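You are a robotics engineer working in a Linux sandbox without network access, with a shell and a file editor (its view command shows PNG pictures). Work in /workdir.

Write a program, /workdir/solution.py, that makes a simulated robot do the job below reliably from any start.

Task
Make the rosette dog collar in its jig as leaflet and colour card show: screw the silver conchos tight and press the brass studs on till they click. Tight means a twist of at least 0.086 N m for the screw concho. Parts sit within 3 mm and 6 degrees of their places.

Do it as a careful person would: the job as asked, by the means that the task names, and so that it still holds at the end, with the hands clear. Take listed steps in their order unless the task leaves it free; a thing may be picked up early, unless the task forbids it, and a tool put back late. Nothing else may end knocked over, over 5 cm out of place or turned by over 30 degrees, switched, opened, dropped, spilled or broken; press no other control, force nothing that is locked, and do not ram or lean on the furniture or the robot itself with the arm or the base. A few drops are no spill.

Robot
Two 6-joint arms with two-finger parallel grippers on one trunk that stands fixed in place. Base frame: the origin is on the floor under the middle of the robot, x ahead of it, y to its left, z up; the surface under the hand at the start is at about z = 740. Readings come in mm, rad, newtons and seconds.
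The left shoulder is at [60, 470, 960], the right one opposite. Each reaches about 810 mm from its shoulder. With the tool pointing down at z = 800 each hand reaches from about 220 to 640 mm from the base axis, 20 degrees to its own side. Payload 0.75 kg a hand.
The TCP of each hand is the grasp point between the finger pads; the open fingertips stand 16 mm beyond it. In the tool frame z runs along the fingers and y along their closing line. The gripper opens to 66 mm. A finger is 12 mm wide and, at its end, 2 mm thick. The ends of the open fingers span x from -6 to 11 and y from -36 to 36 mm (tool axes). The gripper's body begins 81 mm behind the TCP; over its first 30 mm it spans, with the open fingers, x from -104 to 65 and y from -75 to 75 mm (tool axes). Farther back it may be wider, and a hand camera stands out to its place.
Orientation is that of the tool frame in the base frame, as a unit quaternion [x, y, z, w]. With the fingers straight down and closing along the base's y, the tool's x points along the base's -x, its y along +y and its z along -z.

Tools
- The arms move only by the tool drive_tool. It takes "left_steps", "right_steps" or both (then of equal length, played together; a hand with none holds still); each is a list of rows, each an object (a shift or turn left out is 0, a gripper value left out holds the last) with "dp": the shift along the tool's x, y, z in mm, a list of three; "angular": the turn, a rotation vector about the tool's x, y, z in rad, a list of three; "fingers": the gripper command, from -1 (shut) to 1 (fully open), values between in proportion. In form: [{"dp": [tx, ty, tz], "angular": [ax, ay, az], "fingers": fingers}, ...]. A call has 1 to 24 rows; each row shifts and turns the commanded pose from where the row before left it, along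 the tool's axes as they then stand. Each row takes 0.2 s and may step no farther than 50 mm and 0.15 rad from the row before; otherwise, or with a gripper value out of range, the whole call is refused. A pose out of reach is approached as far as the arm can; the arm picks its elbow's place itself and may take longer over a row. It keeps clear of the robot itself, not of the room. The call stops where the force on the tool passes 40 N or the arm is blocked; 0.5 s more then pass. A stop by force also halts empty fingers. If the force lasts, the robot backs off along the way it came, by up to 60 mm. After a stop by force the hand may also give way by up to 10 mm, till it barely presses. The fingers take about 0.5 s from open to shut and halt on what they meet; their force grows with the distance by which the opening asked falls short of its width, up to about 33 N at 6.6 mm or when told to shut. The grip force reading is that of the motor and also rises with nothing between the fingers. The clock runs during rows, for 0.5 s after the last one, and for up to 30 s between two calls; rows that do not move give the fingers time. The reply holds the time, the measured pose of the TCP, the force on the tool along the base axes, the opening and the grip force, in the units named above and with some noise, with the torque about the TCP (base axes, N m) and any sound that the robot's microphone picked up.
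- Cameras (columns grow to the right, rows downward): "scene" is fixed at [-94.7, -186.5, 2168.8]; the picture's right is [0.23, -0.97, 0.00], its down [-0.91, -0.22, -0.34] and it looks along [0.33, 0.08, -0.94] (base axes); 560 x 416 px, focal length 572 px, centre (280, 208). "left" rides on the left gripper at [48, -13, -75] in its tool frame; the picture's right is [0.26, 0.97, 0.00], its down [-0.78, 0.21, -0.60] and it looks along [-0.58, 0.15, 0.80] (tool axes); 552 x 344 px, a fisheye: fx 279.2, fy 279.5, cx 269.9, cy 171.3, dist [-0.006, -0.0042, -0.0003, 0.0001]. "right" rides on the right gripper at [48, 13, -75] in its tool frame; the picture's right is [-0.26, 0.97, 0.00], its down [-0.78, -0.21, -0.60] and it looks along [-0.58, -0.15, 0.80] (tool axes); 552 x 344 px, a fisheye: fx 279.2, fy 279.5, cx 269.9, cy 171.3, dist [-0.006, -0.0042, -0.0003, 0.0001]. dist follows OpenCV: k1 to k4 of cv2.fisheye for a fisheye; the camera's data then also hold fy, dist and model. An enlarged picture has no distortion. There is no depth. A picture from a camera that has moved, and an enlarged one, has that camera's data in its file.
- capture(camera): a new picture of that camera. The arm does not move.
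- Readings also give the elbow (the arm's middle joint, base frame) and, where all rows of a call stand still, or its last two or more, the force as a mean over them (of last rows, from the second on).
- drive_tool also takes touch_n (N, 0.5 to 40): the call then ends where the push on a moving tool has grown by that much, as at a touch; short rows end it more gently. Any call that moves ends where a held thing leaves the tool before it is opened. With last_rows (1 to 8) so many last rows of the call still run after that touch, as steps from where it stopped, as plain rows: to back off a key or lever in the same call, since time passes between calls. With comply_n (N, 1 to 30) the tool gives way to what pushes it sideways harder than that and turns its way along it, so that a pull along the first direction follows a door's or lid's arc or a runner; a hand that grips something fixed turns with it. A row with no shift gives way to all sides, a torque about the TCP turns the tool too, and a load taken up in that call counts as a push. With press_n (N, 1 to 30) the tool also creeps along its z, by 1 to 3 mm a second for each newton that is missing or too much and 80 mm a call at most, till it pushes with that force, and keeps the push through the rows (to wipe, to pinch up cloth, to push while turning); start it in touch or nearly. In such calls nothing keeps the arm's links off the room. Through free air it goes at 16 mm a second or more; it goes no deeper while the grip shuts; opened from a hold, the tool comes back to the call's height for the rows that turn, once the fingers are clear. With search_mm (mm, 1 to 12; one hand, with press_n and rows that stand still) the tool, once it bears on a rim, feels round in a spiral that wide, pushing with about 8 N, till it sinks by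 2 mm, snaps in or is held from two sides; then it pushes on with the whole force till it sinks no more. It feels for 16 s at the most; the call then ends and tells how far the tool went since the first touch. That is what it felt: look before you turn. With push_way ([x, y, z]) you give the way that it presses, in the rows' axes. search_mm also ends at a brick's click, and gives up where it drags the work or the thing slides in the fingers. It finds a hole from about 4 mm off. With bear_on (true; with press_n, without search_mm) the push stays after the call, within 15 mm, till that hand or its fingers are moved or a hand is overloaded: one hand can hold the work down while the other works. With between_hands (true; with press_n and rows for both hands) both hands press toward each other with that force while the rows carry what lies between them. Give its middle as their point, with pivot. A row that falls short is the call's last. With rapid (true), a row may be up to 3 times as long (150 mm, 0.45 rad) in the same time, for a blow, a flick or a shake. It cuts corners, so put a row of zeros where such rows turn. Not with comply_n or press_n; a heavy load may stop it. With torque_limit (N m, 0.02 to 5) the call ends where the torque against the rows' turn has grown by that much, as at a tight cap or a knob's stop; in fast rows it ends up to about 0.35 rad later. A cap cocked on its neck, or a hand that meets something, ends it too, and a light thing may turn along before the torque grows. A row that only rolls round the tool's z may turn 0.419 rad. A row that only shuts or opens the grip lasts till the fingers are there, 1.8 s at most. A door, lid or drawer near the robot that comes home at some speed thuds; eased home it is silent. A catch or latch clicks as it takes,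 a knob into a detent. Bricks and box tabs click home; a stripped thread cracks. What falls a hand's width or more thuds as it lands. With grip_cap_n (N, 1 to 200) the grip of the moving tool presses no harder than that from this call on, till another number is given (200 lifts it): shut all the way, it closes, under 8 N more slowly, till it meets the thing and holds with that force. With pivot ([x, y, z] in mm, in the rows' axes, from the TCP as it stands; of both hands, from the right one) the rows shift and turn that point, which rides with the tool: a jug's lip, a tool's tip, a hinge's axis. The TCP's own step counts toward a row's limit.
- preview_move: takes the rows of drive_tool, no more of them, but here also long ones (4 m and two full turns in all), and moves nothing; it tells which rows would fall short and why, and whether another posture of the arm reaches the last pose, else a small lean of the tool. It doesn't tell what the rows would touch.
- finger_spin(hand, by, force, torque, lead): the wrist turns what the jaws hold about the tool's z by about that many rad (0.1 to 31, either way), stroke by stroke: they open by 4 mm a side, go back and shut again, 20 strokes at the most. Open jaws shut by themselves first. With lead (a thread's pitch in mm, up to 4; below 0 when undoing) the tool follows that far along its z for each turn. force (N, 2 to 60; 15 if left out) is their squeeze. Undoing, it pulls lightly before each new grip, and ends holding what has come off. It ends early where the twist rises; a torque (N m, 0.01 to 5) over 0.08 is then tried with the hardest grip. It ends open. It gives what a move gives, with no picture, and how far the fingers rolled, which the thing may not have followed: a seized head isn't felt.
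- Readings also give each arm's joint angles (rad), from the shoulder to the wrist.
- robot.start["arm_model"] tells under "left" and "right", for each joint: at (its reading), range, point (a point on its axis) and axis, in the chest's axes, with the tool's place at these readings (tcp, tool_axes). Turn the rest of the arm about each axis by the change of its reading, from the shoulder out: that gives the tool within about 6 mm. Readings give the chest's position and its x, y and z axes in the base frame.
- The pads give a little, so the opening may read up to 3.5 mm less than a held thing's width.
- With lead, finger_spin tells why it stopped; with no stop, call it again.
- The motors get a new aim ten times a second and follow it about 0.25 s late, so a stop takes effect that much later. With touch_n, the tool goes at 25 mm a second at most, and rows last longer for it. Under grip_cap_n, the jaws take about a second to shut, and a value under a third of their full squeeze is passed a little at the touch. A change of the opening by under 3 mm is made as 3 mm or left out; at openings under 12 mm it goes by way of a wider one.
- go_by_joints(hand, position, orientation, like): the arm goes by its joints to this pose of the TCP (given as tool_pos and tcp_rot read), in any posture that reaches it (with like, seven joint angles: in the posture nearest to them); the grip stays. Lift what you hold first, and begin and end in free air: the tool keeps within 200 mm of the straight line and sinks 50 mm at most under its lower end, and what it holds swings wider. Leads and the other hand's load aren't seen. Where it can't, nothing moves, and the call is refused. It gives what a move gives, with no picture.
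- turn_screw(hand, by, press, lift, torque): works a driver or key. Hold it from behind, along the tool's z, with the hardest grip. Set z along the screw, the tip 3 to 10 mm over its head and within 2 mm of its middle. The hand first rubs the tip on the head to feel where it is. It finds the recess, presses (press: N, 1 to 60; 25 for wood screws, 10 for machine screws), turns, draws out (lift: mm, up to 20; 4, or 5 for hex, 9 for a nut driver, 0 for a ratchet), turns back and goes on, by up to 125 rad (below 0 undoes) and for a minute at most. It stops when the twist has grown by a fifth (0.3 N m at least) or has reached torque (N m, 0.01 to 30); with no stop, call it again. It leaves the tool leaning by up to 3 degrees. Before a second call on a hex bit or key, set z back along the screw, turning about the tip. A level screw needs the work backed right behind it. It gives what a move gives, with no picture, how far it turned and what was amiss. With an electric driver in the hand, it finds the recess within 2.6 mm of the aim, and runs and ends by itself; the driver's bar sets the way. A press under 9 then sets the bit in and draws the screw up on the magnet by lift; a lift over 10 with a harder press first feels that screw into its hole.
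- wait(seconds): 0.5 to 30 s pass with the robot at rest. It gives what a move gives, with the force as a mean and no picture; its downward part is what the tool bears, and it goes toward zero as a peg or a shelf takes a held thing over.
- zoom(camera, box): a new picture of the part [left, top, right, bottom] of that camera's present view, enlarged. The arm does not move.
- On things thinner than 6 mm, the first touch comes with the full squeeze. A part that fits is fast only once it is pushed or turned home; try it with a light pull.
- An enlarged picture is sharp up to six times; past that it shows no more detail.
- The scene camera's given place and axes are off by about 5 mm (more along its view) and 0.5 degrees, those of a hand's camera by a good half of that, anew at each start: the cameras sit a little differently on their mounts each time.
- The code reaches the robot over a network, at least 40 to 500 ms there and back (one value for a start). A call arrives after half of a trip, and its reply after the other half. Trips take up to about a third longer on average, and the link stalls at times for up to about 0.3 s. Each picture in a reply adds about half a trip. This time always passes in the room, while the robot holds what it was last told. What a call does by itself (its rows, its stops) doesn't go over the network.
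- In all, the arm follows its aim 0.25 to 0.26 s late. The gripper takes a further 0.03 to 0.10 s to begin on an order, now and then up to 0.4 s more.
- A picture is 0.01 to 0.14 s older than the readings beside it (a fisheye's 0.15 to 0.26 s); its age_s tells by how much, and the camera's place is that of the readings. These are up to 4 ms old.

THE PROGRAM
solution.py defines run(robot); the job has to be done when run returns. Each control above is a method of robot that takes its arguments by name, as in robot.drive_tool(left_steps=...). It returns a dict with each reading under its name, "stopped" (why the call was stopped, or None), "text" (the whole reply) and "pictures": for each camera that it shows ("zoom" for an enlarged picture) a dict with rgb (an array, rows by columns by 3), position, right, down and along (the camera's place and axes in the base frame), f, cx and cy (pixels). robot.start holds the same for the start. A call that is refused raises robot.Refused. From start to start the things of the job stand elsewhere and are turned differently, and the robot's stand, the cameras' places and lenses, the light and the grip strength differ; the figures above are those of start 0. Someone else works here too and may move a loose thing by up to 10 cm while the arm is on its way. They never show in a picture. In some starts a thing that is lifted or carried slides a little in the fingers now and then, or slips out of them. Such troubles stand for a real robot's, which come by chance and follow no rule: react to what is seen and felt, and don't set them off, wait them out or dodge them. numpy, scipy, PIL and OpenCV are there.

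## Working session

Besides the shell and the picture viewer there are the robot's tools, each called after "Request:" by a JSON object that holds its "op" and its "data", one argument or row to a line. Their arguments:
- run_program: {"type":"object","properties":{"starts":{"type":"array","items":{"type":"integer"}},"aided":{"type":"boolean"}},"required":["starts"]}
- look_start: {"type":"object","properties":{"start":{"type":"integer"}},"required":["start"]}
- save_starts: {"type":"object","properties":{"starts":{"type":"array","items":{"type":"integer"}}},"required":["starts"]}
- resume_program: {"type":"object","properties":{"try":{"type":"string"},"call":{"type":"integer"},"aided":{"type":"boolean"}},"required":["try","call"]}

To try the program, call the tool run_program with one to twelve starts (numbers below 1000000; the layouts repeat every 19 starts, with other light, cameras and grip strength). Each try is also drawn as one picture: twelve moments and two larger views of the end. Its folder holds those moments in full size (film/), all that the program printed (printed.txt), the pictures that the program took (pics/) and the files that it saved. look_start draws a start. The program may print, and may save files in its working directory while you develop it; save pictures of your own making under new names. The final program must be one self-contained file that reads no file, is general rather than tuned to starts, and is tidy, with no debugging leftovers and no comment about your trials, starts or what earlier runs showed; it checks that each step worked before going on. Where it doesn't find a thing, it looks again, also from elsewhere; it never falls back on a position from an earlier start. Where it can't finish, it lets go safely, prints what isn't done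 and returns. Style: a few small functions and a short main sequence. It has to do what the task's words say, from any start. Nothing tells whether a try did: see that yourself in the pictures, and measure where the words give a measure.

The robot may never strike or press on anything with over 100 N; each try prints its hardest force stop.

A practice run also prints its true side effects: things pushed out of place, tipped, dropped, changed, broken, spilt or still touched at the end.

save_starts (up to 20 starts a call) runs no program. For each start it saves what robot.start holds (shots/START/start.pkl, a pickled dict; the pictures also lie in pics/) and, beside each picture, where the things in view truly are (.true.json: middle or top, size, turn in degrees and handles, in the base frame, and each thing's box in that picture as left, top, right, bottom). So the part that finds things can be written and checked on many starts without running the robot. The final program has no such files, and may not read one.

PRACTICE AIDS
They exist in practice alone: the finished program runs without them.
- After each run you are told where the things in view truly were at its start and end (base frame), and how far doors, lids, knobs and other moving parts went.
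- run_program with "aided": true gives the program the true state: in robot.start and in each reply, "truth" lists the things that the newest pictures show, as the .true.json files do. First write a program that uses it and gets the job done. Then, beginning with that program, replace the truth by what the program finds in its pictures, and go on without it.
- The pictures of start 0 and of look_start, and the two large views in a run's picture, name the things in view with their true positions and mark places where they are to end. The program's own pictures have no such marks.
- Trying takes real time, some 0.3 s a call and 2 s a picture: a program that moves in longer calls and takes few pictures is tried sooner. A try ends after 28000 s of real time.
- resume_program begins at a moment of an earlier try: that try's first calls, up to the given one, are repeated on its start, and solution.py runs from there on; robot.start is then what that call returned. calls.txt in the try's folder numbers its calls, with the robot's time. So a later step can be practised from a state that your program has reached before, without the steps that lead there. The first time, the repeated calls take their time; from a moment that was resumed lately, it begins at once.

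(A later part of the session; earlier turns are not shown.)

```bash
cd /workdir; ls runs | tail -20; cat src/e_survey.py
```

```text
058_start107
058_start108
058_start94
058_start95
059_start100
059_start108
059_start94
059_start95
060_start112
060_start113
060_start114
060_start115
060_start116
060_start117
060_start118
060_start119
060_start120
060_start121
060_start122
060_start123

# ---------------------------------------------------------------- finding things
# rim: height of the visible edge; tint: against the table
Kind = namedtuple('Kind', 'radius rim height outline tint')
LARGE, SMALL = (18.3, 3.6, 4, petals(19)), (13.0, 3.6, 4, petals(13.5))
KINDS = {'teal': Kind(*LARGE, (-1.18, -0.10)), 'yellow': Kind(*SMALL, (0.41, -1.28)),
         'red': Kind(*LARGE, (1.59, -0.20)), 'white': Kind(*SMALL, (0.25, -0.27)),
         'purple': Kind(*LARGE, (0.76, 0.53)), 'orange': Kind(*SMALL, (1.01, -0.74)),
         'concho': Kind(9.15, 7.0, 11, rings((9.15, 8)), (0.21, -0.18)),
         'stud': Kind(7.0, 8.0, 12, rings((6.96, 8)), (0.40, -0.94))}
TINTS = np.float32([[1, 0], [-1, -1], [0, 1]])      # log red and log blue against log green


def table_tint(views, jig):
    """The table's colour as one camera sees it."""
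    points = grid((jig[0] - 120, 0), (85, 450), 5, TABLE)
    tints = np.vstack([(v.sample(v.logs(), points) @ TINTS)[v.sees(points)] for v in views])
    warmth = tints[:, 0] - tints[:, 1]
    return np.median(tints[warmth < np.percentile(warmth, 60)], 0)


def likeness(tints, tint):
    """How well tints agree with a part's: its hue counts, less so its depth."""
    way, size = unit(np.array(tint)), norm(tint)
    depth, stray = tints @ way / size, tints @ (way[::-1] * [1, -1])
    return np.clip(np.minimum(4 * depth - 1.8, 6 - 3 * depth), 0, 1) * np.exp(-(stray / (0.1 + 0.15 * size)) ** 2)


def find_parts(views, name, floor, middle, half):
    """Round things of a part's size and colour in a rectangle, as (score, place of the foot), best first."""
    kind, step = KINDS[name], 1.25
    points = grid(middle, half, step, floor + kind.rim)
    span = step * np.arange(-17, 18)
    spokes = span + 1j * span[:, None]
    ring = np.exp(-((abs(spokes) - kind.radius) / 0.8) ** 2)
    ring = ring / ring.sum() * np.exp(2j * np.angle(spokes))
    face = np.float32(abs(abs(spokes) - 0.6 * kind.radius) < 0.25 * kind.radius)
    total, weights = 0, 0.1
    for view in views:
        logs = view.sample(view.logs(0.5), points)
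        field = edge_field(logs, 0.8, 1)
        roundness = cv2.filter2D(field[..., 0], -1, ring.real) + cv2.filter2D(field[..., 1], -1, ring.imag)
        colour = cv2.filter2D(likeness(logs @ TINTS - view.arm.table_tint, kind.tint), -1, face / face.sum())
        seen = cv2.erode(np.uint8(view.sees(points)), np.ones((int(2 * kind.radius / step),) * 2))
        weight = seen * ((view.eye[2] - floor) / norm(points - view.eye)) ** 6
        total = total + weight * cv2.dilate(roundness.clip(0) ** 2 * colour, np.ones((5, 5)))
        weights = weights + weight
    score = cv2.GaussianBlur(total / weights, (0, 0), 1.5)
    rows, columns = np.nonzero((score > 0.05) & (score == cv2.dilate(score, np.ones((17, 17)))))
    return sorted(zip(score[rows, columns], points[rows, columns] - kind.rim * UP), key=lambda spot: -spot[0])


def find_post_top(view, shank):
    """How clearly the flat tip of a post shows, and its place: seen at a slant, it lies beyond the post's shank."""
    slant = (shank - view.eye) * [1, 1, 0] / (view.eye[2] - shank[2])
    points, along = rings((0.95, 0), (2.1, -1.5))
    clear = (points[:, 2] == 0) | (points @ slant > 0)
    middle, ways = shank + 7 * slant, np.array([7 * slant + 0.4 * unit(slant), 0.4 * np.cross(UP, unit(slant))])
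    x, clarity = match(view, lambda x: middle + x @ ways + points[clear], along[clear], (0, 0), (1, 1), nodes=15)
    return clarity, middle + x @ ways


def find_post(view, guess, reach):
    """How clearly a post shows from above, as a bright disc on a dark ground, and the place of its top."""
    points = grid(guess[:2], np.add(reach, 2.6), 0.1, guess[2] - 1.5)
    slopes = np.dstack(np.gradient(cv2.GaussianBlur(view.sample(view.logs(), points)[..., 0], (0, 0), 1.2)))
    slopes /= np.hypot(norm(slopes), 0.05)[..., None]
    span = 0.1 * np.arange(-26, 27)
    spokes = span[:, None] + 1j * span
    ring = np.exp(-((abs(spokes) - 2.1) / 0.15) ** 2)
    ring = -ring / ring.sum() * np.exp(1j * np.angle(spokes))
    score = (cv2.filter2D(slopes[..., 0], -1, ring.real) + cv2.filter2D(slopes[..., 1], -1, ring.imag))[26:-26, 26:-26]
    clarity, top = find_post_top(view, points[26:-26, 26:-26].reshape(-1, 3)[score.argmax()] + 1.5 * UP)
    return (score.max() + clarity) / 2, top


def find_band(view, guess):
    """How clearly the strap shows from above, as a stitched light band, and a place on its middle line."""
    light, seen = np.exp(view.logs()[..., 1]), 1 - view.hidden()
    band = np.interp(abs(np.linspace(-13.5, 13.5, 541)), [9.3, 9.6, 10, 10.3, 11.85, 12.15], [1, .3, .3, 1, 1, 0])
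    fits = []
    for place in guess + np.outer(np.linspace(-7.5, 7.5, 51), unit(view.eye - guess)):
        points = grid(place[:2], (25.5, 12), 0.05, place[2])[:, ::10]
        profile = np.average(view.sample(light, points), 1, view.sample(seen, points) + 1e-4)
        scores = cv2.matchTemplate(np.float32(profile), np.float32(band), cv2.TM_CCOEFF_NORMED)
        fits.append((scores.max(), place + [0.05 * scores.argmax() - 12, 0, 0]))
    return max(fits, key=lambda fit: fit[0])


def find_holes(view, z):
    """Places of the dark dots with a light, warm rim in a level plane."""
    points = grid(view.eye[:2], [1.2 * (view.eye[2] - z)] * 2, 1.0, z)
    logs = view.sample(view.logs(0.5), points)
    light = cv2.GaussianBlur(logs[..., 1], (0, 0), 1.0)
    spokes = [(int(round(6.5 * np.cos(a))), int(round(6.5 * np.sin(a)))) for a in np.arange(12) * np.pi / 6]
    depth = cv2.GaussianBlur(np.min([np.roll(light, s, (0, 1)) for s in spokes], 0) - light, (0, 0), 1.0)
    rim = cv2.blur(logs @ TINTS - np.float32(view.arm.table_tint), (13, 13))
    dots = (depth > 0.3) & (depth == cv2.dilate(depth, np.ones((9, 9)))) & view.sees(points)
    return points[dots & (rim[..., 1] < -0.3) & (rim[..., 0] < 0.75)]


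def find_strap(views, z):
    """The strap by its row of holes, as (holes seen, middle, direction toward the buckle's side)."""
    best = (0, None, None)
    for view in views:
        holes = find_holes(view, z)
        for a, b in itertools.permutations(holes, 2):
            if b[1] < a[1] or not 75 < norm(b - a) < 95:
                continue
            way = unit(b - a)
            for post in POSTS:
                misses = norm(a + np.outer(POSTS - post, way)[:, None] - holes).min(1)
                score = np.clip(1.5 - misses / 5, 0, 1).sum()
                if score > best[0]:
                    best = (score, a - post * way, way)
    return best


def bare_table(views, points):
    """Where the table's own colour shows."""
    votes = weights = 0
    for view in views:
        tints = view.sample(view.logs(), points) @ TINTS - view.arm.table_tint
        weight = view.sees(points, 1.5) * ((view.eye[2] - TABLE) / norm(points - view.eye)) ** 4
        votes = votes + weight * ((tints[..., 0] - tints[..., 1] < 0.17) & (norm(tints) < 0.35))
        weights = weights + weight
    return votes > 0.4 * weights + 0.02


def card_heights(bare, points, jig):
    """Heights of the leaflet and the colour card, which lean back from their feet."""
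    x, y = np.moveaxis(points[..., :2] - jig, -1, 0)
    beyond = (x > JIG_HALF + 8) | ((x > -30) & ((y < JIG_ENDS[0] - 12) | (y > JIG_ENDS[1] + 120)))
    covered = cv2.morphologyEx(np.uint8(beyond & ~bare), cv2.MORPH_OPEN, np.ones((17, 17)))
    covered = cv2.dilate(np.maximum.accumulate(covered, 0), np.ones((3, 3))) > 0
    foot = ndimage.minimum_filter1d(np.where(covered, x, 1e3).min(0), 41)
    return TABLE + covered * np.clip(10 + 1.7 * (x - foot), 0, 270)
```

```bash
cd /workdir; cat src/f_bench.py src/h_carry.py
```

```text
# ---------------------------------------------------------------- the bench
class Part:
    """A round part: its kind, the place of its foot and, for a rosette, the yaw of its petals."""

    def __init__(self, name, place, score=1.0):
        self.name, self.kind, self.place, self.score = name, KINDS[name], place, score
        self.flat, self.yaw = name not in ('concho', 'stud'), None

    def sight(self, view, reach, depth):
        """Measure the part anew in a view; gives how clearly it shows."""
        if self.flat:
            yaws = PETAL * np.arange(6) / 6 if self.yaw is None else self.yaw + PETAL * np.r_[-1:2] / 13
            fits = [(*find_round(view, self.kind.outline, self.place, reach, depth, yaw), yaw) for yaw in yaws]
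        elif self.name == 'concho' and not view.fisheye:
            clarity, place, yaw = find_concho(view, self.place, reach, depth)
            fits = [(clarity, find_round(view, flutes(), place, 0.4, 2.5, yaw)[1], yaw)]
        else:
            fits = [(*find_round(view, self.kind.outline, self.place, reach, depth), 0.0)]
        clarity, self.place, self.yaw = max(fits, key=lambda fit: fit[0])
        return clarity


class Bench:
    """The two arms and what is known of the things on the table."""
    DECK = (188, 846)       # front edge and top of the robot's own deck, with a margin
    SURE = 0.18     # a part that scores less is only worth a closer look
    LOOKS = ((-100, 130, 920, -5), (-60, 130, 865, -22), (-80, 230, 865, 15), (-70, 150, 865, -58),
             (-60, 170, 815, -10), (-130, 20, 935, -25))       # from the jig: x, y, height, heading

    def __init__(self, robot):
        self.arms = [Arm(robot, side) for side in ('left', 'right')]
        self.jig = np.array([430.0, 0])
        self.low = np.full(CELLS.shape[:2], TABLE)
        self.parts, self.views, self.mounted, self.homes, self.marks = [], [], {}, {}, {}
        self.recent, self.refused, self.dice = np.array([400.0, 0, TABLE]), robot.Refused, np.random.default_rng(0)
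        self.assume_leaflet()

    def assume_leaflet(self):
        self.tall = np.clip(TABLE + 1.7 * (CELLS[..., 0] - self.jig[0] - 30), TABLE, TABLE + 270)

    def post(self, index):
        return np.array([self.jig[0], self.jig[1] + POSTS[index], POST_TOPS[index]])

    def on_jig(self, points, margin=0):
        x, y = np.moveaxis(points[..., :2] - self.jig, -1, 0)
        return (abs(x) < JIG_HALF + margin) & (y > JIG_ENDS[0] - margin) & (y < JIG_ENDS[1] + margin)

    def floor(self, point):
        return COLLAR if self.on_jig(point) else TABLE

    def heights(self, without=(0, 0)):
        """How high things stand, with a slope round the low ones; those at one place may be left out."""
        low = self.low.copy()
        things = [(self.post(i), 2, 0) for i in range(len(POSTS))]
        things += [(part.place, part.kind.radius, part.kind.height) for part in (*self.parts, *self.mounted.values())]
        for place, radius, height in things:
            if norm(place[:2] - without[:2]) > 8:
                inside = norm(CELLS[..., :2] - place[:2]) < radius + 1
                low[inside] = np.maximum(low[inside], place[2] + height)
        for _ in range(5):
            low = np.maximum(low, cv2.dilate(low, np.ones((3, 3))) - 6)
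        return np.maximum(np.where(CELLS[..., 0] < self.DECK[0], self.DECK[1], low), self.tall)

    def park(self, arm):
        out = np.sign(arm.chain.shoulder[1])
        q = np.array([0.1 * out, -0.25, 1.75, arm.q[3] / 2, 1.2, arm.q[5]])
        if np.abs(q - arm.q)[:3].max() > 0.15:
            travel(arm, q, self.heights())

    def park_all(self):
        for arm in self.arms:
            self.park(arm)

    def stand_clear(self):
        """After a trouble, take the load off a hand that is low, open it and lift it."""
        for arm in self.arms:
            if arm.true_pose()[0][2] < CLEAR - 4:
                with contextlib.suppress(Trouble, self.refused):
                    arm.bear(0)
                    arm.grip(min(66, max(arm.width + 6, 24)))
                    rise(arm)

    def use(self, arm):
        """Get the other arm out of the way."""
        self.park(self.arms[arm is self.arms[0]])

    def look_from(self, arm, tip, heading):
        """A picture from above a place, as near to a heading as the arm can."""
        heights = self.heights()
        for more in (0, 40, 80):
            ways = postures(arm, tip + more * UP, heights + 15, 66, LEANS[:1])
            if ways:
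                self.use(arm)
                way = min(ways, key=lambda way: 0.3 * way.cost + abs(wrapped(way.heading - heading)))
                travel(arm, way.q, heights)
                return arm.look()

    def find_jig(self):
        for place in ((390, 130, 925), (430, 60, 990), (340, 60, 940)):
            for arm, out in zip(self.arms, (1, -1)):
                view = self.look_from(arm, np.array(place) * [1, out, 1], 0)
                seen = view and spot_jig(view, (500, 0), 130)
                if seen:
                    self.jig = seen[0]
                    return self.assume_leaflet()
        raise Trouble('the jig was not found')

    def learn(self):
        """Find the jig, calibrate arms and cameras on it and chart the table."""
        self.find_jig()
        views = []
        for arm, out in zip(self.arms, (1, -1)):
            for x, y, z, heading in self.LOOKS:
                views.append(self.look_from(arm, np.r_[self.jig + [x, out * y], z], out * np.radians(heading)))
                seen = views[-1] and len(views) < 3 and spot_jig(views[-1], self.jig, 90)
                self.jig = seen[0] if seen else self.jig
            views += self.look_round(arm)
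        views = list(filter(None, views))
        self.jig = calibrate(self.arms, views, self.jig)
        self.chart(views)
        self.tall = card_heights(self.bare, CELLS, self.jig)
        self.scan(views, (self.jig[0] - 40, 0), (210, 580), 0.1)
        self.views = views

    def look_round(self, arm):
        out = np.sign(arm.chain.shoulder[1])
        return [self.look_from(arm, np.array([self.jig[0] + x, out * y, 935]), out * heading)
                for x, y, heading in ((-170, 260, 0), (-170, 440, 0.3), (-40, 400, 0.3))]

    def chart(self, views):
        """Note where the table is bare, and how high the jig, the board and the rest stand."""
        self.bare = bare_table(views, CELLS)
        labels, _ = ndimage.label(~self.bare & ~self.on_jig(CELLS, 4))
        large = (np.bincount(labels.ravel()) > 110)[labels] & (labels > 0)
        self.low = np.where(large, TABLE + 18, TABLE)
        self.low[self.on_jig(CELLS)] = COLLAR

    def scan(self, views, middle, half, least=SURE):
        """Replace what is known of the loose parts in a rectangle by what some views show."""
        spots = [Part(name, place, score) for name, kind in KINDS.items()
                 for floor in ((TABLE, PINS) if kind.height < 5 else (TABLE,))
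                 for score, place in find_parts(views, name, floor, middle, half) if score > least]
        in_view = lambda part: (np.all(abs(part.place[:2] - middle) < np.array(half) - 20) and any(
            view.sees(part.place + circle(part.kind.radius + 6, 12)[0], 0.7).all() for view in views))
        known, self.parts = self.parts, []
        for part in sorted(spots, key=lambda part: -part.score) + [part for part in known if not in_view(part)]:
            apart = all(norm((part.place - other.place)[:2]) > 13 for other in self.parts)
            if apart and not self.on_jig(part.place) and cell_values(self.tall, part.place) < TABLE + 25:
                self.parts.append(part)

    def roam(self):
        """Views of the table from ever other places, beginning near where something was last handled."""
        spots = grid((self.jig[0] - 100, 0), (70, 450), 140, 860).reshape(-1, 3)
        spots += self.dice.uniform([-10, -70, -45], [60, 70, 0])
        for spot in sorted(spots, key=lambda spot: norm(spot - self.recent)):
            view = self.look_from(self.arms[int(spot[1] < 0)], spot, 0.4 * np.sign(spot[1]))
            if view:
                yield view

    def find(self, name):
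        """The loose parts of a kind; where none is known, the arms look for one."""
        views = self.roam()
        while not any(part.name == name for part in self.parts):
            view = next(views, None)
            require(view, f'no loose {name} part is to be seen')
            self.scan([view], view.eye[:2], (170, 170))
        parts = [part for part in self.parts if part.name == name]
        return [part for part in parts if part.score > self.SURE] or parts

# ---------------------------------------------------------------- carrying round parts
def grip_point(part):
    """Fingertips go a little under a rosette, and stay a little over the foot of the other parts."""
    return part.place + (-1.0 if part.flat else 2.5) * UP


def ways_at(bench, arm, part):
    """An arm's postures for holding a part where it is."""
    return postures(arm, grip_point(part), bench.heights(part.place), 2 * part.kind.radius + 11)


def pair_ways(part, takes, puts):
    """The best postures to take a part and put it down level, with a petal along the strap: (cost, take, put)."""
    def cost(take, put):
        skew = (part.yaw + put.heading - take.heading) / PETAL if part.flat and part.yaw is not None else 0
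        return take.cost + put.cost + 0.12 * np.abs(take.q - put.q)[3:].sum() + 4 * abs(skew - round(skew))

    pairs = [(cost(take, put), take, put) for take in takes for put in puts if take.lean == put.lean]
    return min(pairs, key=lambda pair: pair[0], default=None)


def choose_ways(bench, arm, part, puts):
    pair = pair_ways(part, ways_at(bench, arm, part), puts)
    require(pair, f'the {part.name} part is out of reach')
    return pair[1:]


def look_at(bench, arm, part, way):
    """See from above whether a part is still where it was, and what lies round it."""
    bench.use(arm)
    approach(arm, np.r_[part.place[:2], CLEAR + 8], way.axes, bench.heights(), 66)
    view = arm.look()
    bench.parts.remove(part)
    bench.recent = part.place
    bench.scan([view], part.place[:2], (130, 130))
    near = [other for other in bench.parts if other.name == part.name and norm((other.place - part.place)[:2]) < 25]
    require(near, f'the {part.name} part is not where it was')
    part = near[0]
    if part.flat:
        part.place += (view.eye - part.place) * ((TABLE + PINS) / 2 - part.place[2]) / (view.eye[2] - part.place[2])
    if part.sight(view, 4, 13 if part.flat else 0.1) < 0.35:
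        bench.parts.remove(part)
        raise Trouble(f'what lies there is no {part.name} part')
    return part


class Hold:
    """A part in a hand. As a context, it lays the part on the table when something goes wrong."""

    def __init__(self, bench, arm, part, way):
        """Lower the open fingers round the part and grip it."""
        self.bench, self.arm, self.part, self.way = bench, arm, part, way
        arm.settle(grip_point(part) + 3 * UP, way.axes, 1.0)
        arm.lower(grip_point(part), way.axes)
        require(-4 < arm.grip(0) - 2 * part.kind.radius < 2, f'the {part.name} part is not in the fingers')
        self.note()
        self.offset[1] = 0

    def __enter__(self):
        return self

    def __exit__(self, failure, *_):
        if failure and self.arm.width < 2 * self.part.kind.radius + 4 and self.arm.grip(0) > 3:
            rise(self.arm)
            self.lay_down(*free_spot(self.bench, self.arm, self.part, [self.way]))

    def note(self):
        tip, axes = self.arm.true_pose()
        self.offset, self.skew = axes.T @ (self.part.place - tip), self.part.yaw - heading_of(axes)

    def reckon(self):
        """Bring the part's place and yaw up to date with the hand's."""
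        tip, axes = self.arm.true_pose()
        self.part.place, self.part.yaw = tip + axes @ self.offset, self.skew + heading_of(axes)
        return self.part

    def sight(self):
        """Measure anew how the part sits in the fingers."""
        part = self.reckon()
        clarity = part.sight(self.arm.zoom(part.place + 4 * UP, part.kind.radius + 7), 3.5, 3)
        gripped = abs(self.arm.width + 1 - 2 * part.kind.radius) < 3
        require(clarity > 0.3 and gripped, f'the {part.name} part has slipped')
        self.note()

    def pose(self, foot, way):
        return foot - way.axes @ self.offset, way.axes

    def hover(self, foot, way, gap=2.5):
        """Carry the part to above a place, see how it sits and come to rest just over the place."""
        approach(self.arm, *self.pose(np.r_[foot[:2], HOVER], way), self.bench.heights())
        self.arm.glide(*self.pose(foot + (gap + 4.5) * UP, way))
        self.sight()
        self.arm.settle(*self.pose(foot + gap * UP, way))

    def let_go(self):
        self.arm.bear(0)
        self.arm.grip(2 * self.part.kind.radius + 9)
        return self.reckon()

    def lay_down(self, spot, way):
        approach(self.arm, *self.pose(spot + 6 * UP, way), self.bench.heights())
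        self.arm.lower(*self.pose(spot - 3 * UP, way))
        self.let_go().place[2] = TABLE
        self.bench.parts.append(self.part)


def pick_up(bench, arm, part, way):
    """Come down on a loose part, measuring it on the way, and grip it."""
    approach(arm, part.place + (part.kind.height + 6) * UP, way.axes, bench.heights(), 2 * part.kind.radius + 11)
    view = arm.zoom(part.place + 4 * UP, part.kind.radius + 7)
    require(part.sight(view, 4.5, 7 if part.flat else 5) > 0.6, f'the {part.name} part has moved')
    hold = Hold(bench, arm, part, way)
    bench.parts.remove(part)
    return hold


def free_spot(bench, arm, part, takes, serves=lambda laid: True):
    """A clear place between the arms where a part may be laid, and the posture for that."""
    room = 2 * ndimage.distance_transform_edt(bench.bare & (bench.heights(part.place) <= TABLE))
    spots = grid((bench.jig[0] - 130, 0), (80, 260), 10, TABLE).reshape(-1, 3)
    reach = np.max([norm((spots - other.chain.shoulder)[:, :2]) for other in bench.arms], 0)
    costs = np.maximum(reach, 580) + 10 * np.maximum(0, part.kind.radius + 28 - cell_values(room, spots))
    for spot in spots[np.argsort(costs)[:150:3]]:
        laid = Part(part.name, spot)
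        pair = pair_ways(laid, takes, ways_at(bench, arm, laid))
        if pair and serves(laid):
            return spot, pair[2]
    raise Trouble('there is no room to lay a part down')


def bring_near(bench, name, puts):
    """A part and an arm that can both take it and put it; if need be, it is first laid where that can be done."""
    plan = lambda arm, part: pair_ways(part, ways_at(bench, arm, part), puts[arm]) if puts[arm] else None
    for _ in range(3):
        parts = bench.find(name)
        choices = list(itertools.product(bench.arms, parts))
        plans = [(pair, arm, part) for arm, part in choices if (pair := plan(arm, part))]
        if plans:
            pair, arm, part = min(plans, key=lambda choice: choice[0][0] - choice[2].score)
            return look_at(bench, arm, part, pair[1]), arm
        plans = [(ways[0], arm, part) for arm, part in choices if (ways := ways_at(bench, arm, part))]
        if not plans:
            bench.parts = [part for part in bench.parts if part not in parts]
            raise Trouble(f'no hand reaches a {name} part')
        way, arm, part = min(plans, key=lambda choice: choice[0].cost - choice[2].score)
        part = look_at(bench, arm, part, way)
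        spot, put = free_spot(bench, arm, part, ways_at(bench, arm, part),
                              lambda laid: any(plan(other, laid) for other in bench.arms))
        with pick_up(bench, arm, part, choose_ways(bench, arm, part, [put])[0]) as hold:
            hold.lay_down(spot, put)
    raise Trouble(f'no hand can bring a {name} part to its post')


def look_down(bench, arm, index, way):
    """An enlarged picture from straight above a post."""
    top = bench.post(index)
    aside = way.axes @ (arm.lens.mount + arm.camera_shift - TIP) * [1, 1, 0]
    tips = [np.r_[(top - share * aside)[:2], HOVER + 6] for share in (1, 0.6, 0.2)]
    best = max(tips, key=lambda tip: min(joint_room(arm.solve(tip, way.axes)), 0))
    bench.use(arm)
    approach(arm, best, way.axes, bench.heights(), 52)
    return arm.zoom(top, 26)


def require_seen(arm, condition, complaint):
    """Where a thing does not show, the next look is taken from another posture."""
    arm.barred += [arm.q] * (not condition)
    require(condition, complaint)


def view_post(bench, arm, index, way):
    """A picture from above a post, and the post's top as far as the leather round it tells it."""
    view, top = look_down(bench, arm, index, way), bench.post(index)
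    foot = np.r_[top[:2], COLLAR + 4]
    if any((name, index) in bench.mounted for name in LARGE_COLOURS):
        rosette = Part(LARGE_COLOURS[LONG.index(index)], foot)
        shows, place = rosette.sight(view, 11, 5) > 0.25, rosette.place
    else:
        clarity, place = find_band(view, foot)
        shows = clarity > 0.7
    require_seen(arm, shows, f'the leather does not show at post {index + 1}')
    return view, top + place - foot


def fetch(bench, name, index, puts):
    """Measure a post with the empty hand and take a part for it; puts lists each arm's postures there.

    Gives the hold, the post's top and the posture."""
    part, arm = bring_near(bench, name, puts)
    take, put = choose_ways(bench, arm, part, puts[arm])
    clarity, top = find_post(*view_post(bench, arm, index, put), (6, 11))
    require_seen(arm, clarity > 0.5, f'post {index + 1} does not show')
    part = look_at(bench, arm, part, take)
    alike = [way for way in puts[arm] if way.lean == put.lean and abs(way.heading - put.heading) < 0.11]
    take, put = choose_ways(bench, arm, part, alike)
    return pick_up(bench, arm, part, take), top, put


def post_ways(bench, name, index):
    """Each arm's postures for putting a part on a post; for pressing on a stud, the elbow should be well bent."""
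    part = Part(name, bench.post(index) - 4 * UP)
    puts = {arm: ways_at(bench, arm, part) for arm in bench.arms}
    require(any(puts.values()), f'no hand reaches post {index + 1}')
    bend = min(1.0, max(way.q[2] for ways in puts.values() for way in ways) - 0.08) if name == 'stud' else 0
    return {arm: [way for way in ways if way.q[2] > bend] for arm, ways in puts.items()}


def easiest(puts):
    """The best arm and posture among each arm's postures."""
    return min(((arm, ways[0]) for arm, ways in puts.items() if ways), key=lambda choice: choice[1].cost)


def check_mounted(bench, view, name, index, foot, reach, depth):
    """Find a part on its post, near where its foot should be; on a bare post it no longer counts as mounted."""
    part = bench.mounted[name, index]
    seen = Part(name, foot)
    seen.sight(view, reach, depth)
    clarity = seen.sight(view, 1, 1.5)
    if clarity > 0.45 and norm((seen.place - foot)[:2]) < reach:
        part.place, part.yaw, part.score = seen.place, seen.yaw, clarity
        return part
    if find_post(view, np.r_[foot[:2], POST_TOPS[index]], (reach + 2, reach + 2))[0] > 0.5:
        del bench.mounted[name, index]
    raise Trouble(f'the {name} part does not show on post {index + 1}')


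def view_mounted(bench, arm, name, index, way):
    """A part on its post as seen from straight above, and the post's top."""
    view, top = view_post(bench, arm, index, way)
    return check_mounted(bench, view, name, index, top - 2.5 * UP, 10 if name == 'stud' else 7, 4), top
```

```bash
cd /workdir; cat src/i_fit.py src/z_main.py
```

```text
# ---------------------------------------------------------------- rosettes
def fit_rosette(bench, name, index, layer):
    """Thread a rosette on its post, with a petal along the strap as on the card; push it down if it hangs."""
    puts, drop = post_ways(bench, name, index), POST_TOPS[index] - LAYERS[layer]
    if (name, index) in bench.mounted:
        arm, way = easiest(puts)
        top = view_post(bench, arm, index, way)[1]
    else:
        hold, top, way = fetch(bench, name, index, puts)
        with hold:
            hold.hover(top, way)
            thread(hold.arm, *hold.pose(top, way), drop - 1.5, 4, 3)
        arm, bench.mounted[name, index] = hold.arm, hold.let_go()
    seat = top - drop * UP
    arm.glide(top + 12 * UP)
    rosette = check_mounted(bench, arm.zoom(seat, KINDS[name].radius + 7), name, index, seat + 3 * UP, 3.5, 8)
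    if rosette.place[2] > seat[2] + 2:
        arm.glide(top + 4 * UP, opening=15)
        require(arm.lower(seat + 3 * UP, way.axes) < 4, f'the {name} rosette does not lie flat')


# ---------------------------------------------------------------- conchos
def best_stroke(bench, arm, index, leans, lengths):
    """An arm's best clockwise stroke on a concho, as (cost, its postures); lengths count steps of heading."""
    tip, strokes = bench.post(index) - 1.5 * UP, []
    ways = {(way.lean, way.heading): way for way in postures(arm, tip, bench.heights(tip), 30, leans)}
    for lean, steps, first in itertools.product(leans, lengths, range(max(lengths), len(HEADINGS))):
        run = [ways.get((lean, HEADINGS[first - step])) for step in range(steps + 1)]
        if all(run) and np.abs(np.diff([way.q for way in run], axis=0)).max() < 0.2:
            strokes.append((max(way.cost for way in run) + 20 / steps, run))
    return min(strokes, key=lambda stroke: stroke[0], default=(np.inf, []))


def swing(arm, tip, way, opening, force=0):
    """Work the fingers, then turn the hand about the upright through its fingertips, bearing down meanwhile."""
    start, axes = arm.true_pose()
    sweep = wrapped(way.heading - heading_of(axes))
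    shares = eased(int(max(abs(sweep) / 0.1, norm(tip - start) / 2)) + 2)
    path = [arm.solve(start + s * (tip - start), leaning(way.heading - (1 - s) * sweep, way.lean)) for s in shares]
    arm.follow(path, opening, [force] * (len(path) - 1) + [0] if force else None)


def has_caught(hold, way):
    """Whether a held concho has taken its thread: then it does not follow a turn backward, to a given posture."""
    arm, part = hold.arm, hold.part
    swing(arm, arm.true_pose()[0], way, 0, 4)
    carried = hold.reckon().yaw
    require(part.sight(arm.zoom(part.place + 8 * UP, 16), 3, 2) > 0.3, 'the concho has slipped')
    hold.note()
    return abs(wrapped(part.yaw - carried, FLUTE)) > FLUTE / 5


def start_concho(bench, index):
    """Set a concho on its post, rubbing round till it takes the thread, and give it a first turn."""
    runs = {arm: best_stroke(bench, arm, index, LEANS, (6, 9))[1] for arm in bench.arms}
    hold, top, way = fetch(bench, 'concho', index, {arm: run[-1:] for arm, run in runs.items()})
    arm, tries = hold.arm, runs[hold.arm][::-3]
    with hold:
        hold.hover(top, way, 5.5)
        for radius, here, back in zip((0, 1.2, 2.2), tries, tries[1:]):
            if radius:
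                arm.rub(hold.pose(top, here)[0], radius, 3)
            arm.lower(*hold.pose(top - 2 * UP, here))
            if has_caught(hold, back):
                break
        else:
            raise Trouble(f'the concho does not take the thread of post {index + 1}')
    bench.mounted['concho', index] = hold.part
    swing(arm, arm.true_pose()[0], way, 0, 4)
    hold.let_go()


def crooked_rosette(view, index, top):
    """The lower one of the rosettes under a concho that have crept out of line with the strap, if there is one."""
    for colours, layer in zip((LARGE_COLOURS, SMALL_COLOURS), LAYERS):
        rosette = Part(colours[LONG.index(index)], top + (layer - POST_TOPS[index]) * UP)
        clarity, rosette.place, rosette.yaw = find_petals(view, rosette.kind.outline, rosette.place)
        if clarity > 0.35 and abs(rosette.yaw) > np.radians(3.3):
            return rosette


def straighten(arm, rosette, first, last, shift):
    """Take a rosette by its edge and turn it back into line, within the concho's stroke."""
    sweep, opening, tip = first.heading - last.heading, 2 * rosette.kind.radius + 8, rosette.place + 1.3 * UP
    angle = min(abs(rosette.yaw), sweep)
    ends = [(tip, first), (tip + shift * angle / sweep, first._replace(heading=first.heading - angle))]
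    (start, here), (end, there) = ends if rosette.yaw > 0 else ends[::-1]
    arm.grip(opening)
    arm.settle(start + 4 * UP, leaning(here.heading, here.lean), 1.0)
    arm.lower(start, leaning(here.heading, here.lean))
    swing(arm, arm.true_pose()[0] + end - start, there, 0, 0.5)
    arm.glide(tip + 12 * UP, first.axes, opening=opening)


def check_collar(arm, concho, home, way, play):
    """Where a concho is no longer where this posture saw it before, drag the collar back into its groove by it."""
    pull = (home - concho.place) * [1, 1, 0]
    if norm(pull * [0.75, 1, 0]) > play:
        arm.grip(30)
        arm.settle(grip_point(concho), way.axes, 1.0)
        swing(arm, arm.true_pose()[0] + pull + unit(pull), way, 0, 4)
        raise Trouble('the collar had shifted in the jig')


def tighten(bench, arm, index, first, last):
    """Screw a concho down stroke by stroke, till it is seen to stand still under more twist than is asked for.

    The rosettes under it are kept in line for as long as they are loose."""
    end = view_mounted(bench, arm, 'concho', index, last)[0].place
    concho, top = view_mounted(bench, arm, 'concho', index, first)
    shift = end - concho.place      # the two postures have the concho at slightly different places
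    tip, stuck = concho.place + 3 * UP, 0
    home = bench.homes.setdefault((index, arm.side, first.heading, first.lean), concho.place)
    check_collar(arm, concho, home, first, 2.6)
    arm.grip(30)
    for _ in range(int(12 * 2 * np.pi / (first.heading - last.heading))):
        tip[2], yaw = min(tip[2], concho.place[2] + 3), concho.yaw
        if norm(arm.true_pose()[0] - tip) > 1.8:
            arm.settle(tip, first.axes, 1.0)
        swing(arm, np.r_[tip[:2], arm.true_pose()[0][2]] + shift, last, 0, 4)
        firm = 17 < arm.width < 20 and arm.squeeze * SLIP_LEVER > TIGHT
        swing(arm, tip, first, 30)
        view = arm.zoom(concho.place + 8 * UP, 21)
        check_mounted(bench, view, 'concho', index, concho.place, 4, 3)
        stuck = stuck + 1 if firm and abs(wrapped(concho.yaw - yaw, FLUTE)) < FLUTE / 5 else 0
        if stuck >= 3:
            return require(concho.place[2] < top[2] - 1.5, f'the concho on post {index + 1} jams before it is down')
        for _ in range(0 if stuck else 4):
            rosette = crooked_rosette(view, index, np.r_[concho.place[:2], top[2]])
            if not rosette:
                break
            straighten(arm, rosette, first, last, shift)
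            view = arm.zoom(concho.place + 8 * UP, 21)
    raise Trouble(f'the concho on post {index + 1} does not get tight')


def fit_concho(bench, index):
    """Start a concho and tighten it.

    The strokes end halfway between two flutes, so that it shows whether the concho follows, and they are short,
    so that the fingers do not wander off it when they slip."""
    if ('concho', index) not in bench.mounted:
        start_concho(bench, index)
    strokes = [(*best_stroke(bench, arm, index, (*LEANS, np.radians(46)), (4, 11)), arm) for arm in bench.arms]
    _, run, arm = min(strokes, key=lambda stroke: stroke[0])
    require(run, f'no hand can turn a concho on post {index + 1}')
    tighten(bench, arm, index, run[0], run[-1])


# ---------------------------------------------------------------- studs
def press(arm, most, slack):
    """Bear down ever harder, till there is a click or the fingers slide; gives how far they went."""
    start, slide = arm.true_pose()[0], np.zeros(3)
    for force in range(6, most + 1, 4):
        if not arm.clicked and norm(slide) < slack:
            arm.bear(force)
            slide = arm.true_pose()[0] - start
    arm.bear(0)
    return slide


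def set_stud(bench, index, puts):
    """Fetch a stud, lower it over its post and press it on as it is held."""
    hold, top, way = fetch(bench, 'stud', index, puts)
    top = top - rz(way.heading) @ [0.6, 0, 0]       # the fingers run a little ahead as they go down
    with hold:
        hold.hover(top, way)
        thread(hold.arm, *hold.pose(top, way), 6, 2, 0.8)
    bench.mounted['stud', index] = hold.part
    press(hold.arm, 18, 2)
    hold.let_go()


def upright_stud(bench, arm, index, way):
    """The stud on a post, if it looks round from above; one that leans on the post is taken back to the table."""
    stud, top = view_mounted(bench, arm, 'stud', index, way)
    if stud.score < 0.78:
        stud.place[2] = top[2] - 2
        approach(arm, stud.place + 18 * UP, way.axes, bench.heights(), 27)
        with Hold(bench, arm, stud, way):
            del bench.mounted['stud', index]
            raise Trouble(f'the stud sat crooked on post {index + 1}')
    return stud


def touch_down(arm, spot, axes):
    """Set the fingertips down gently, and again where they miss their place."""
    aim = spot
    for _ in range(3):
        arm.settle(aim + 3.5 * UP, axes)
        arm.lower(aim, axes)
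        miss = (arm.true_pose()[0] - spot) * [1, 1, 0]
        if norm(miss) < 0.8:
            return
        aim = aim - 0.6 * miss


def push_dome(bench, index, puts):
    """Press on a stud that sits loose on its post, with the nearly shut fingers just past the top of its dome.

    Where they slide off, they are set down a little farther the other way, and at last in another posture."""
    arm, way = easiest(puts)
    ahead, past = rz(way.heading)[:, 0], 1.2
    for _ in range(4):
        stud = upright_stud(bench, arm, index, way)
        arm.grip(5)
        touch_down(arm, stud.place + (stud.kind.height - 1.6) * UP + past * ahead, way.axes)
        past -= 0.8 * np.sign(press(arm, 22, 3.3) @ ahead)
        if arm.clicked:
            return
    arm.barred.append(way.q)


def fit_stud(bench, index):
    clicked, puts = lambda: any(arm.clicked for arm in bench.arms), post_ways(bench, 'stud', index)
    if ('stud', index) not in bench.mounted:
        for arm in bench.arms:
            arm.clicked = False
        set_stud(bench, index, puts)
    if not clicked():
        push_dome(bench, index, puts)
    require(clicked(), f'the stud on post {index + 1} does not click')


# ---------------------------------------------------------------- the collar in its groove
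def mark_collar(bench):
    """Note where two of the posts stand while the collar lies undisturbed."""
    for index in (LONG[0], LONG[-1]):
        arm, way = easiest(post_ways(bench, 'concho', index))
        clarity, top = find_post(look_down(bench, arm, index, way), bench.post(index), (11, 11))
        require_seen(arm, clarity > 0.5, f'post {index + 1} does not show')
        bench.marks[index] = (arm, way, top)


def seat_collar(bench):
    """See that the finished collar lies where it lay at first."""
    for index, (arm, way, top) in bench.marks.items():
        check_collar(arm, view_mounted(bench, arm, 'concho', index, way)[0], top, way, 1.7)

# ---------------------------------------------------------------- the job
STEPS = ([('survey of the bench', Bench.learn, ()), ('look at the collar', mark_collar, ())]
         + [('face strap', lay_strap, ())]
         + [(f'large {name} rosette', fit_rosette, (name, index, 0)) for name, index in zip(LARGE_COLOURS, LONG)]
         + [(f'small {name} rosette', fit_rosette, (name, index, 1)) for name, index in zip(SMALL_COLOURS, LONG)]
         + [(f'concho on post {index + 1}', fit_concho, (index,)) for index in LONG]
         + [(f'stud on post {index + 1}', fit_stud, (index,)) for index in range(len(POSTS)) if index not in LONG]
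         + [('check of the collar in its jig', seat_collar, ())])


def attempt(bench, title, step, arguments, tries=8):
    """Do a step, afresh after each trouble; tells whether it is done."""
    for arm in bench.arms:
        arm.barred = []
    for _ in range(tries):
        try:
            step(bench, *arguments)
            return True
        except (Trouble, bench.refused, ValueError) as trouble:
            print(f'{title}: {trouble}')
            bench.stand_clear()
    return False


def run(robot):
    bench = Bench(robot)
    left = list(STEPS)
    while left and attempt(bench, *left[0]):
        left.pop(0)
    attempt(bench, 'clearing the hands', Bench.park_all, ())
    print('Not done: ' + ', '.join(title for title, *_ in left) if left else 'The collar is done.')
```

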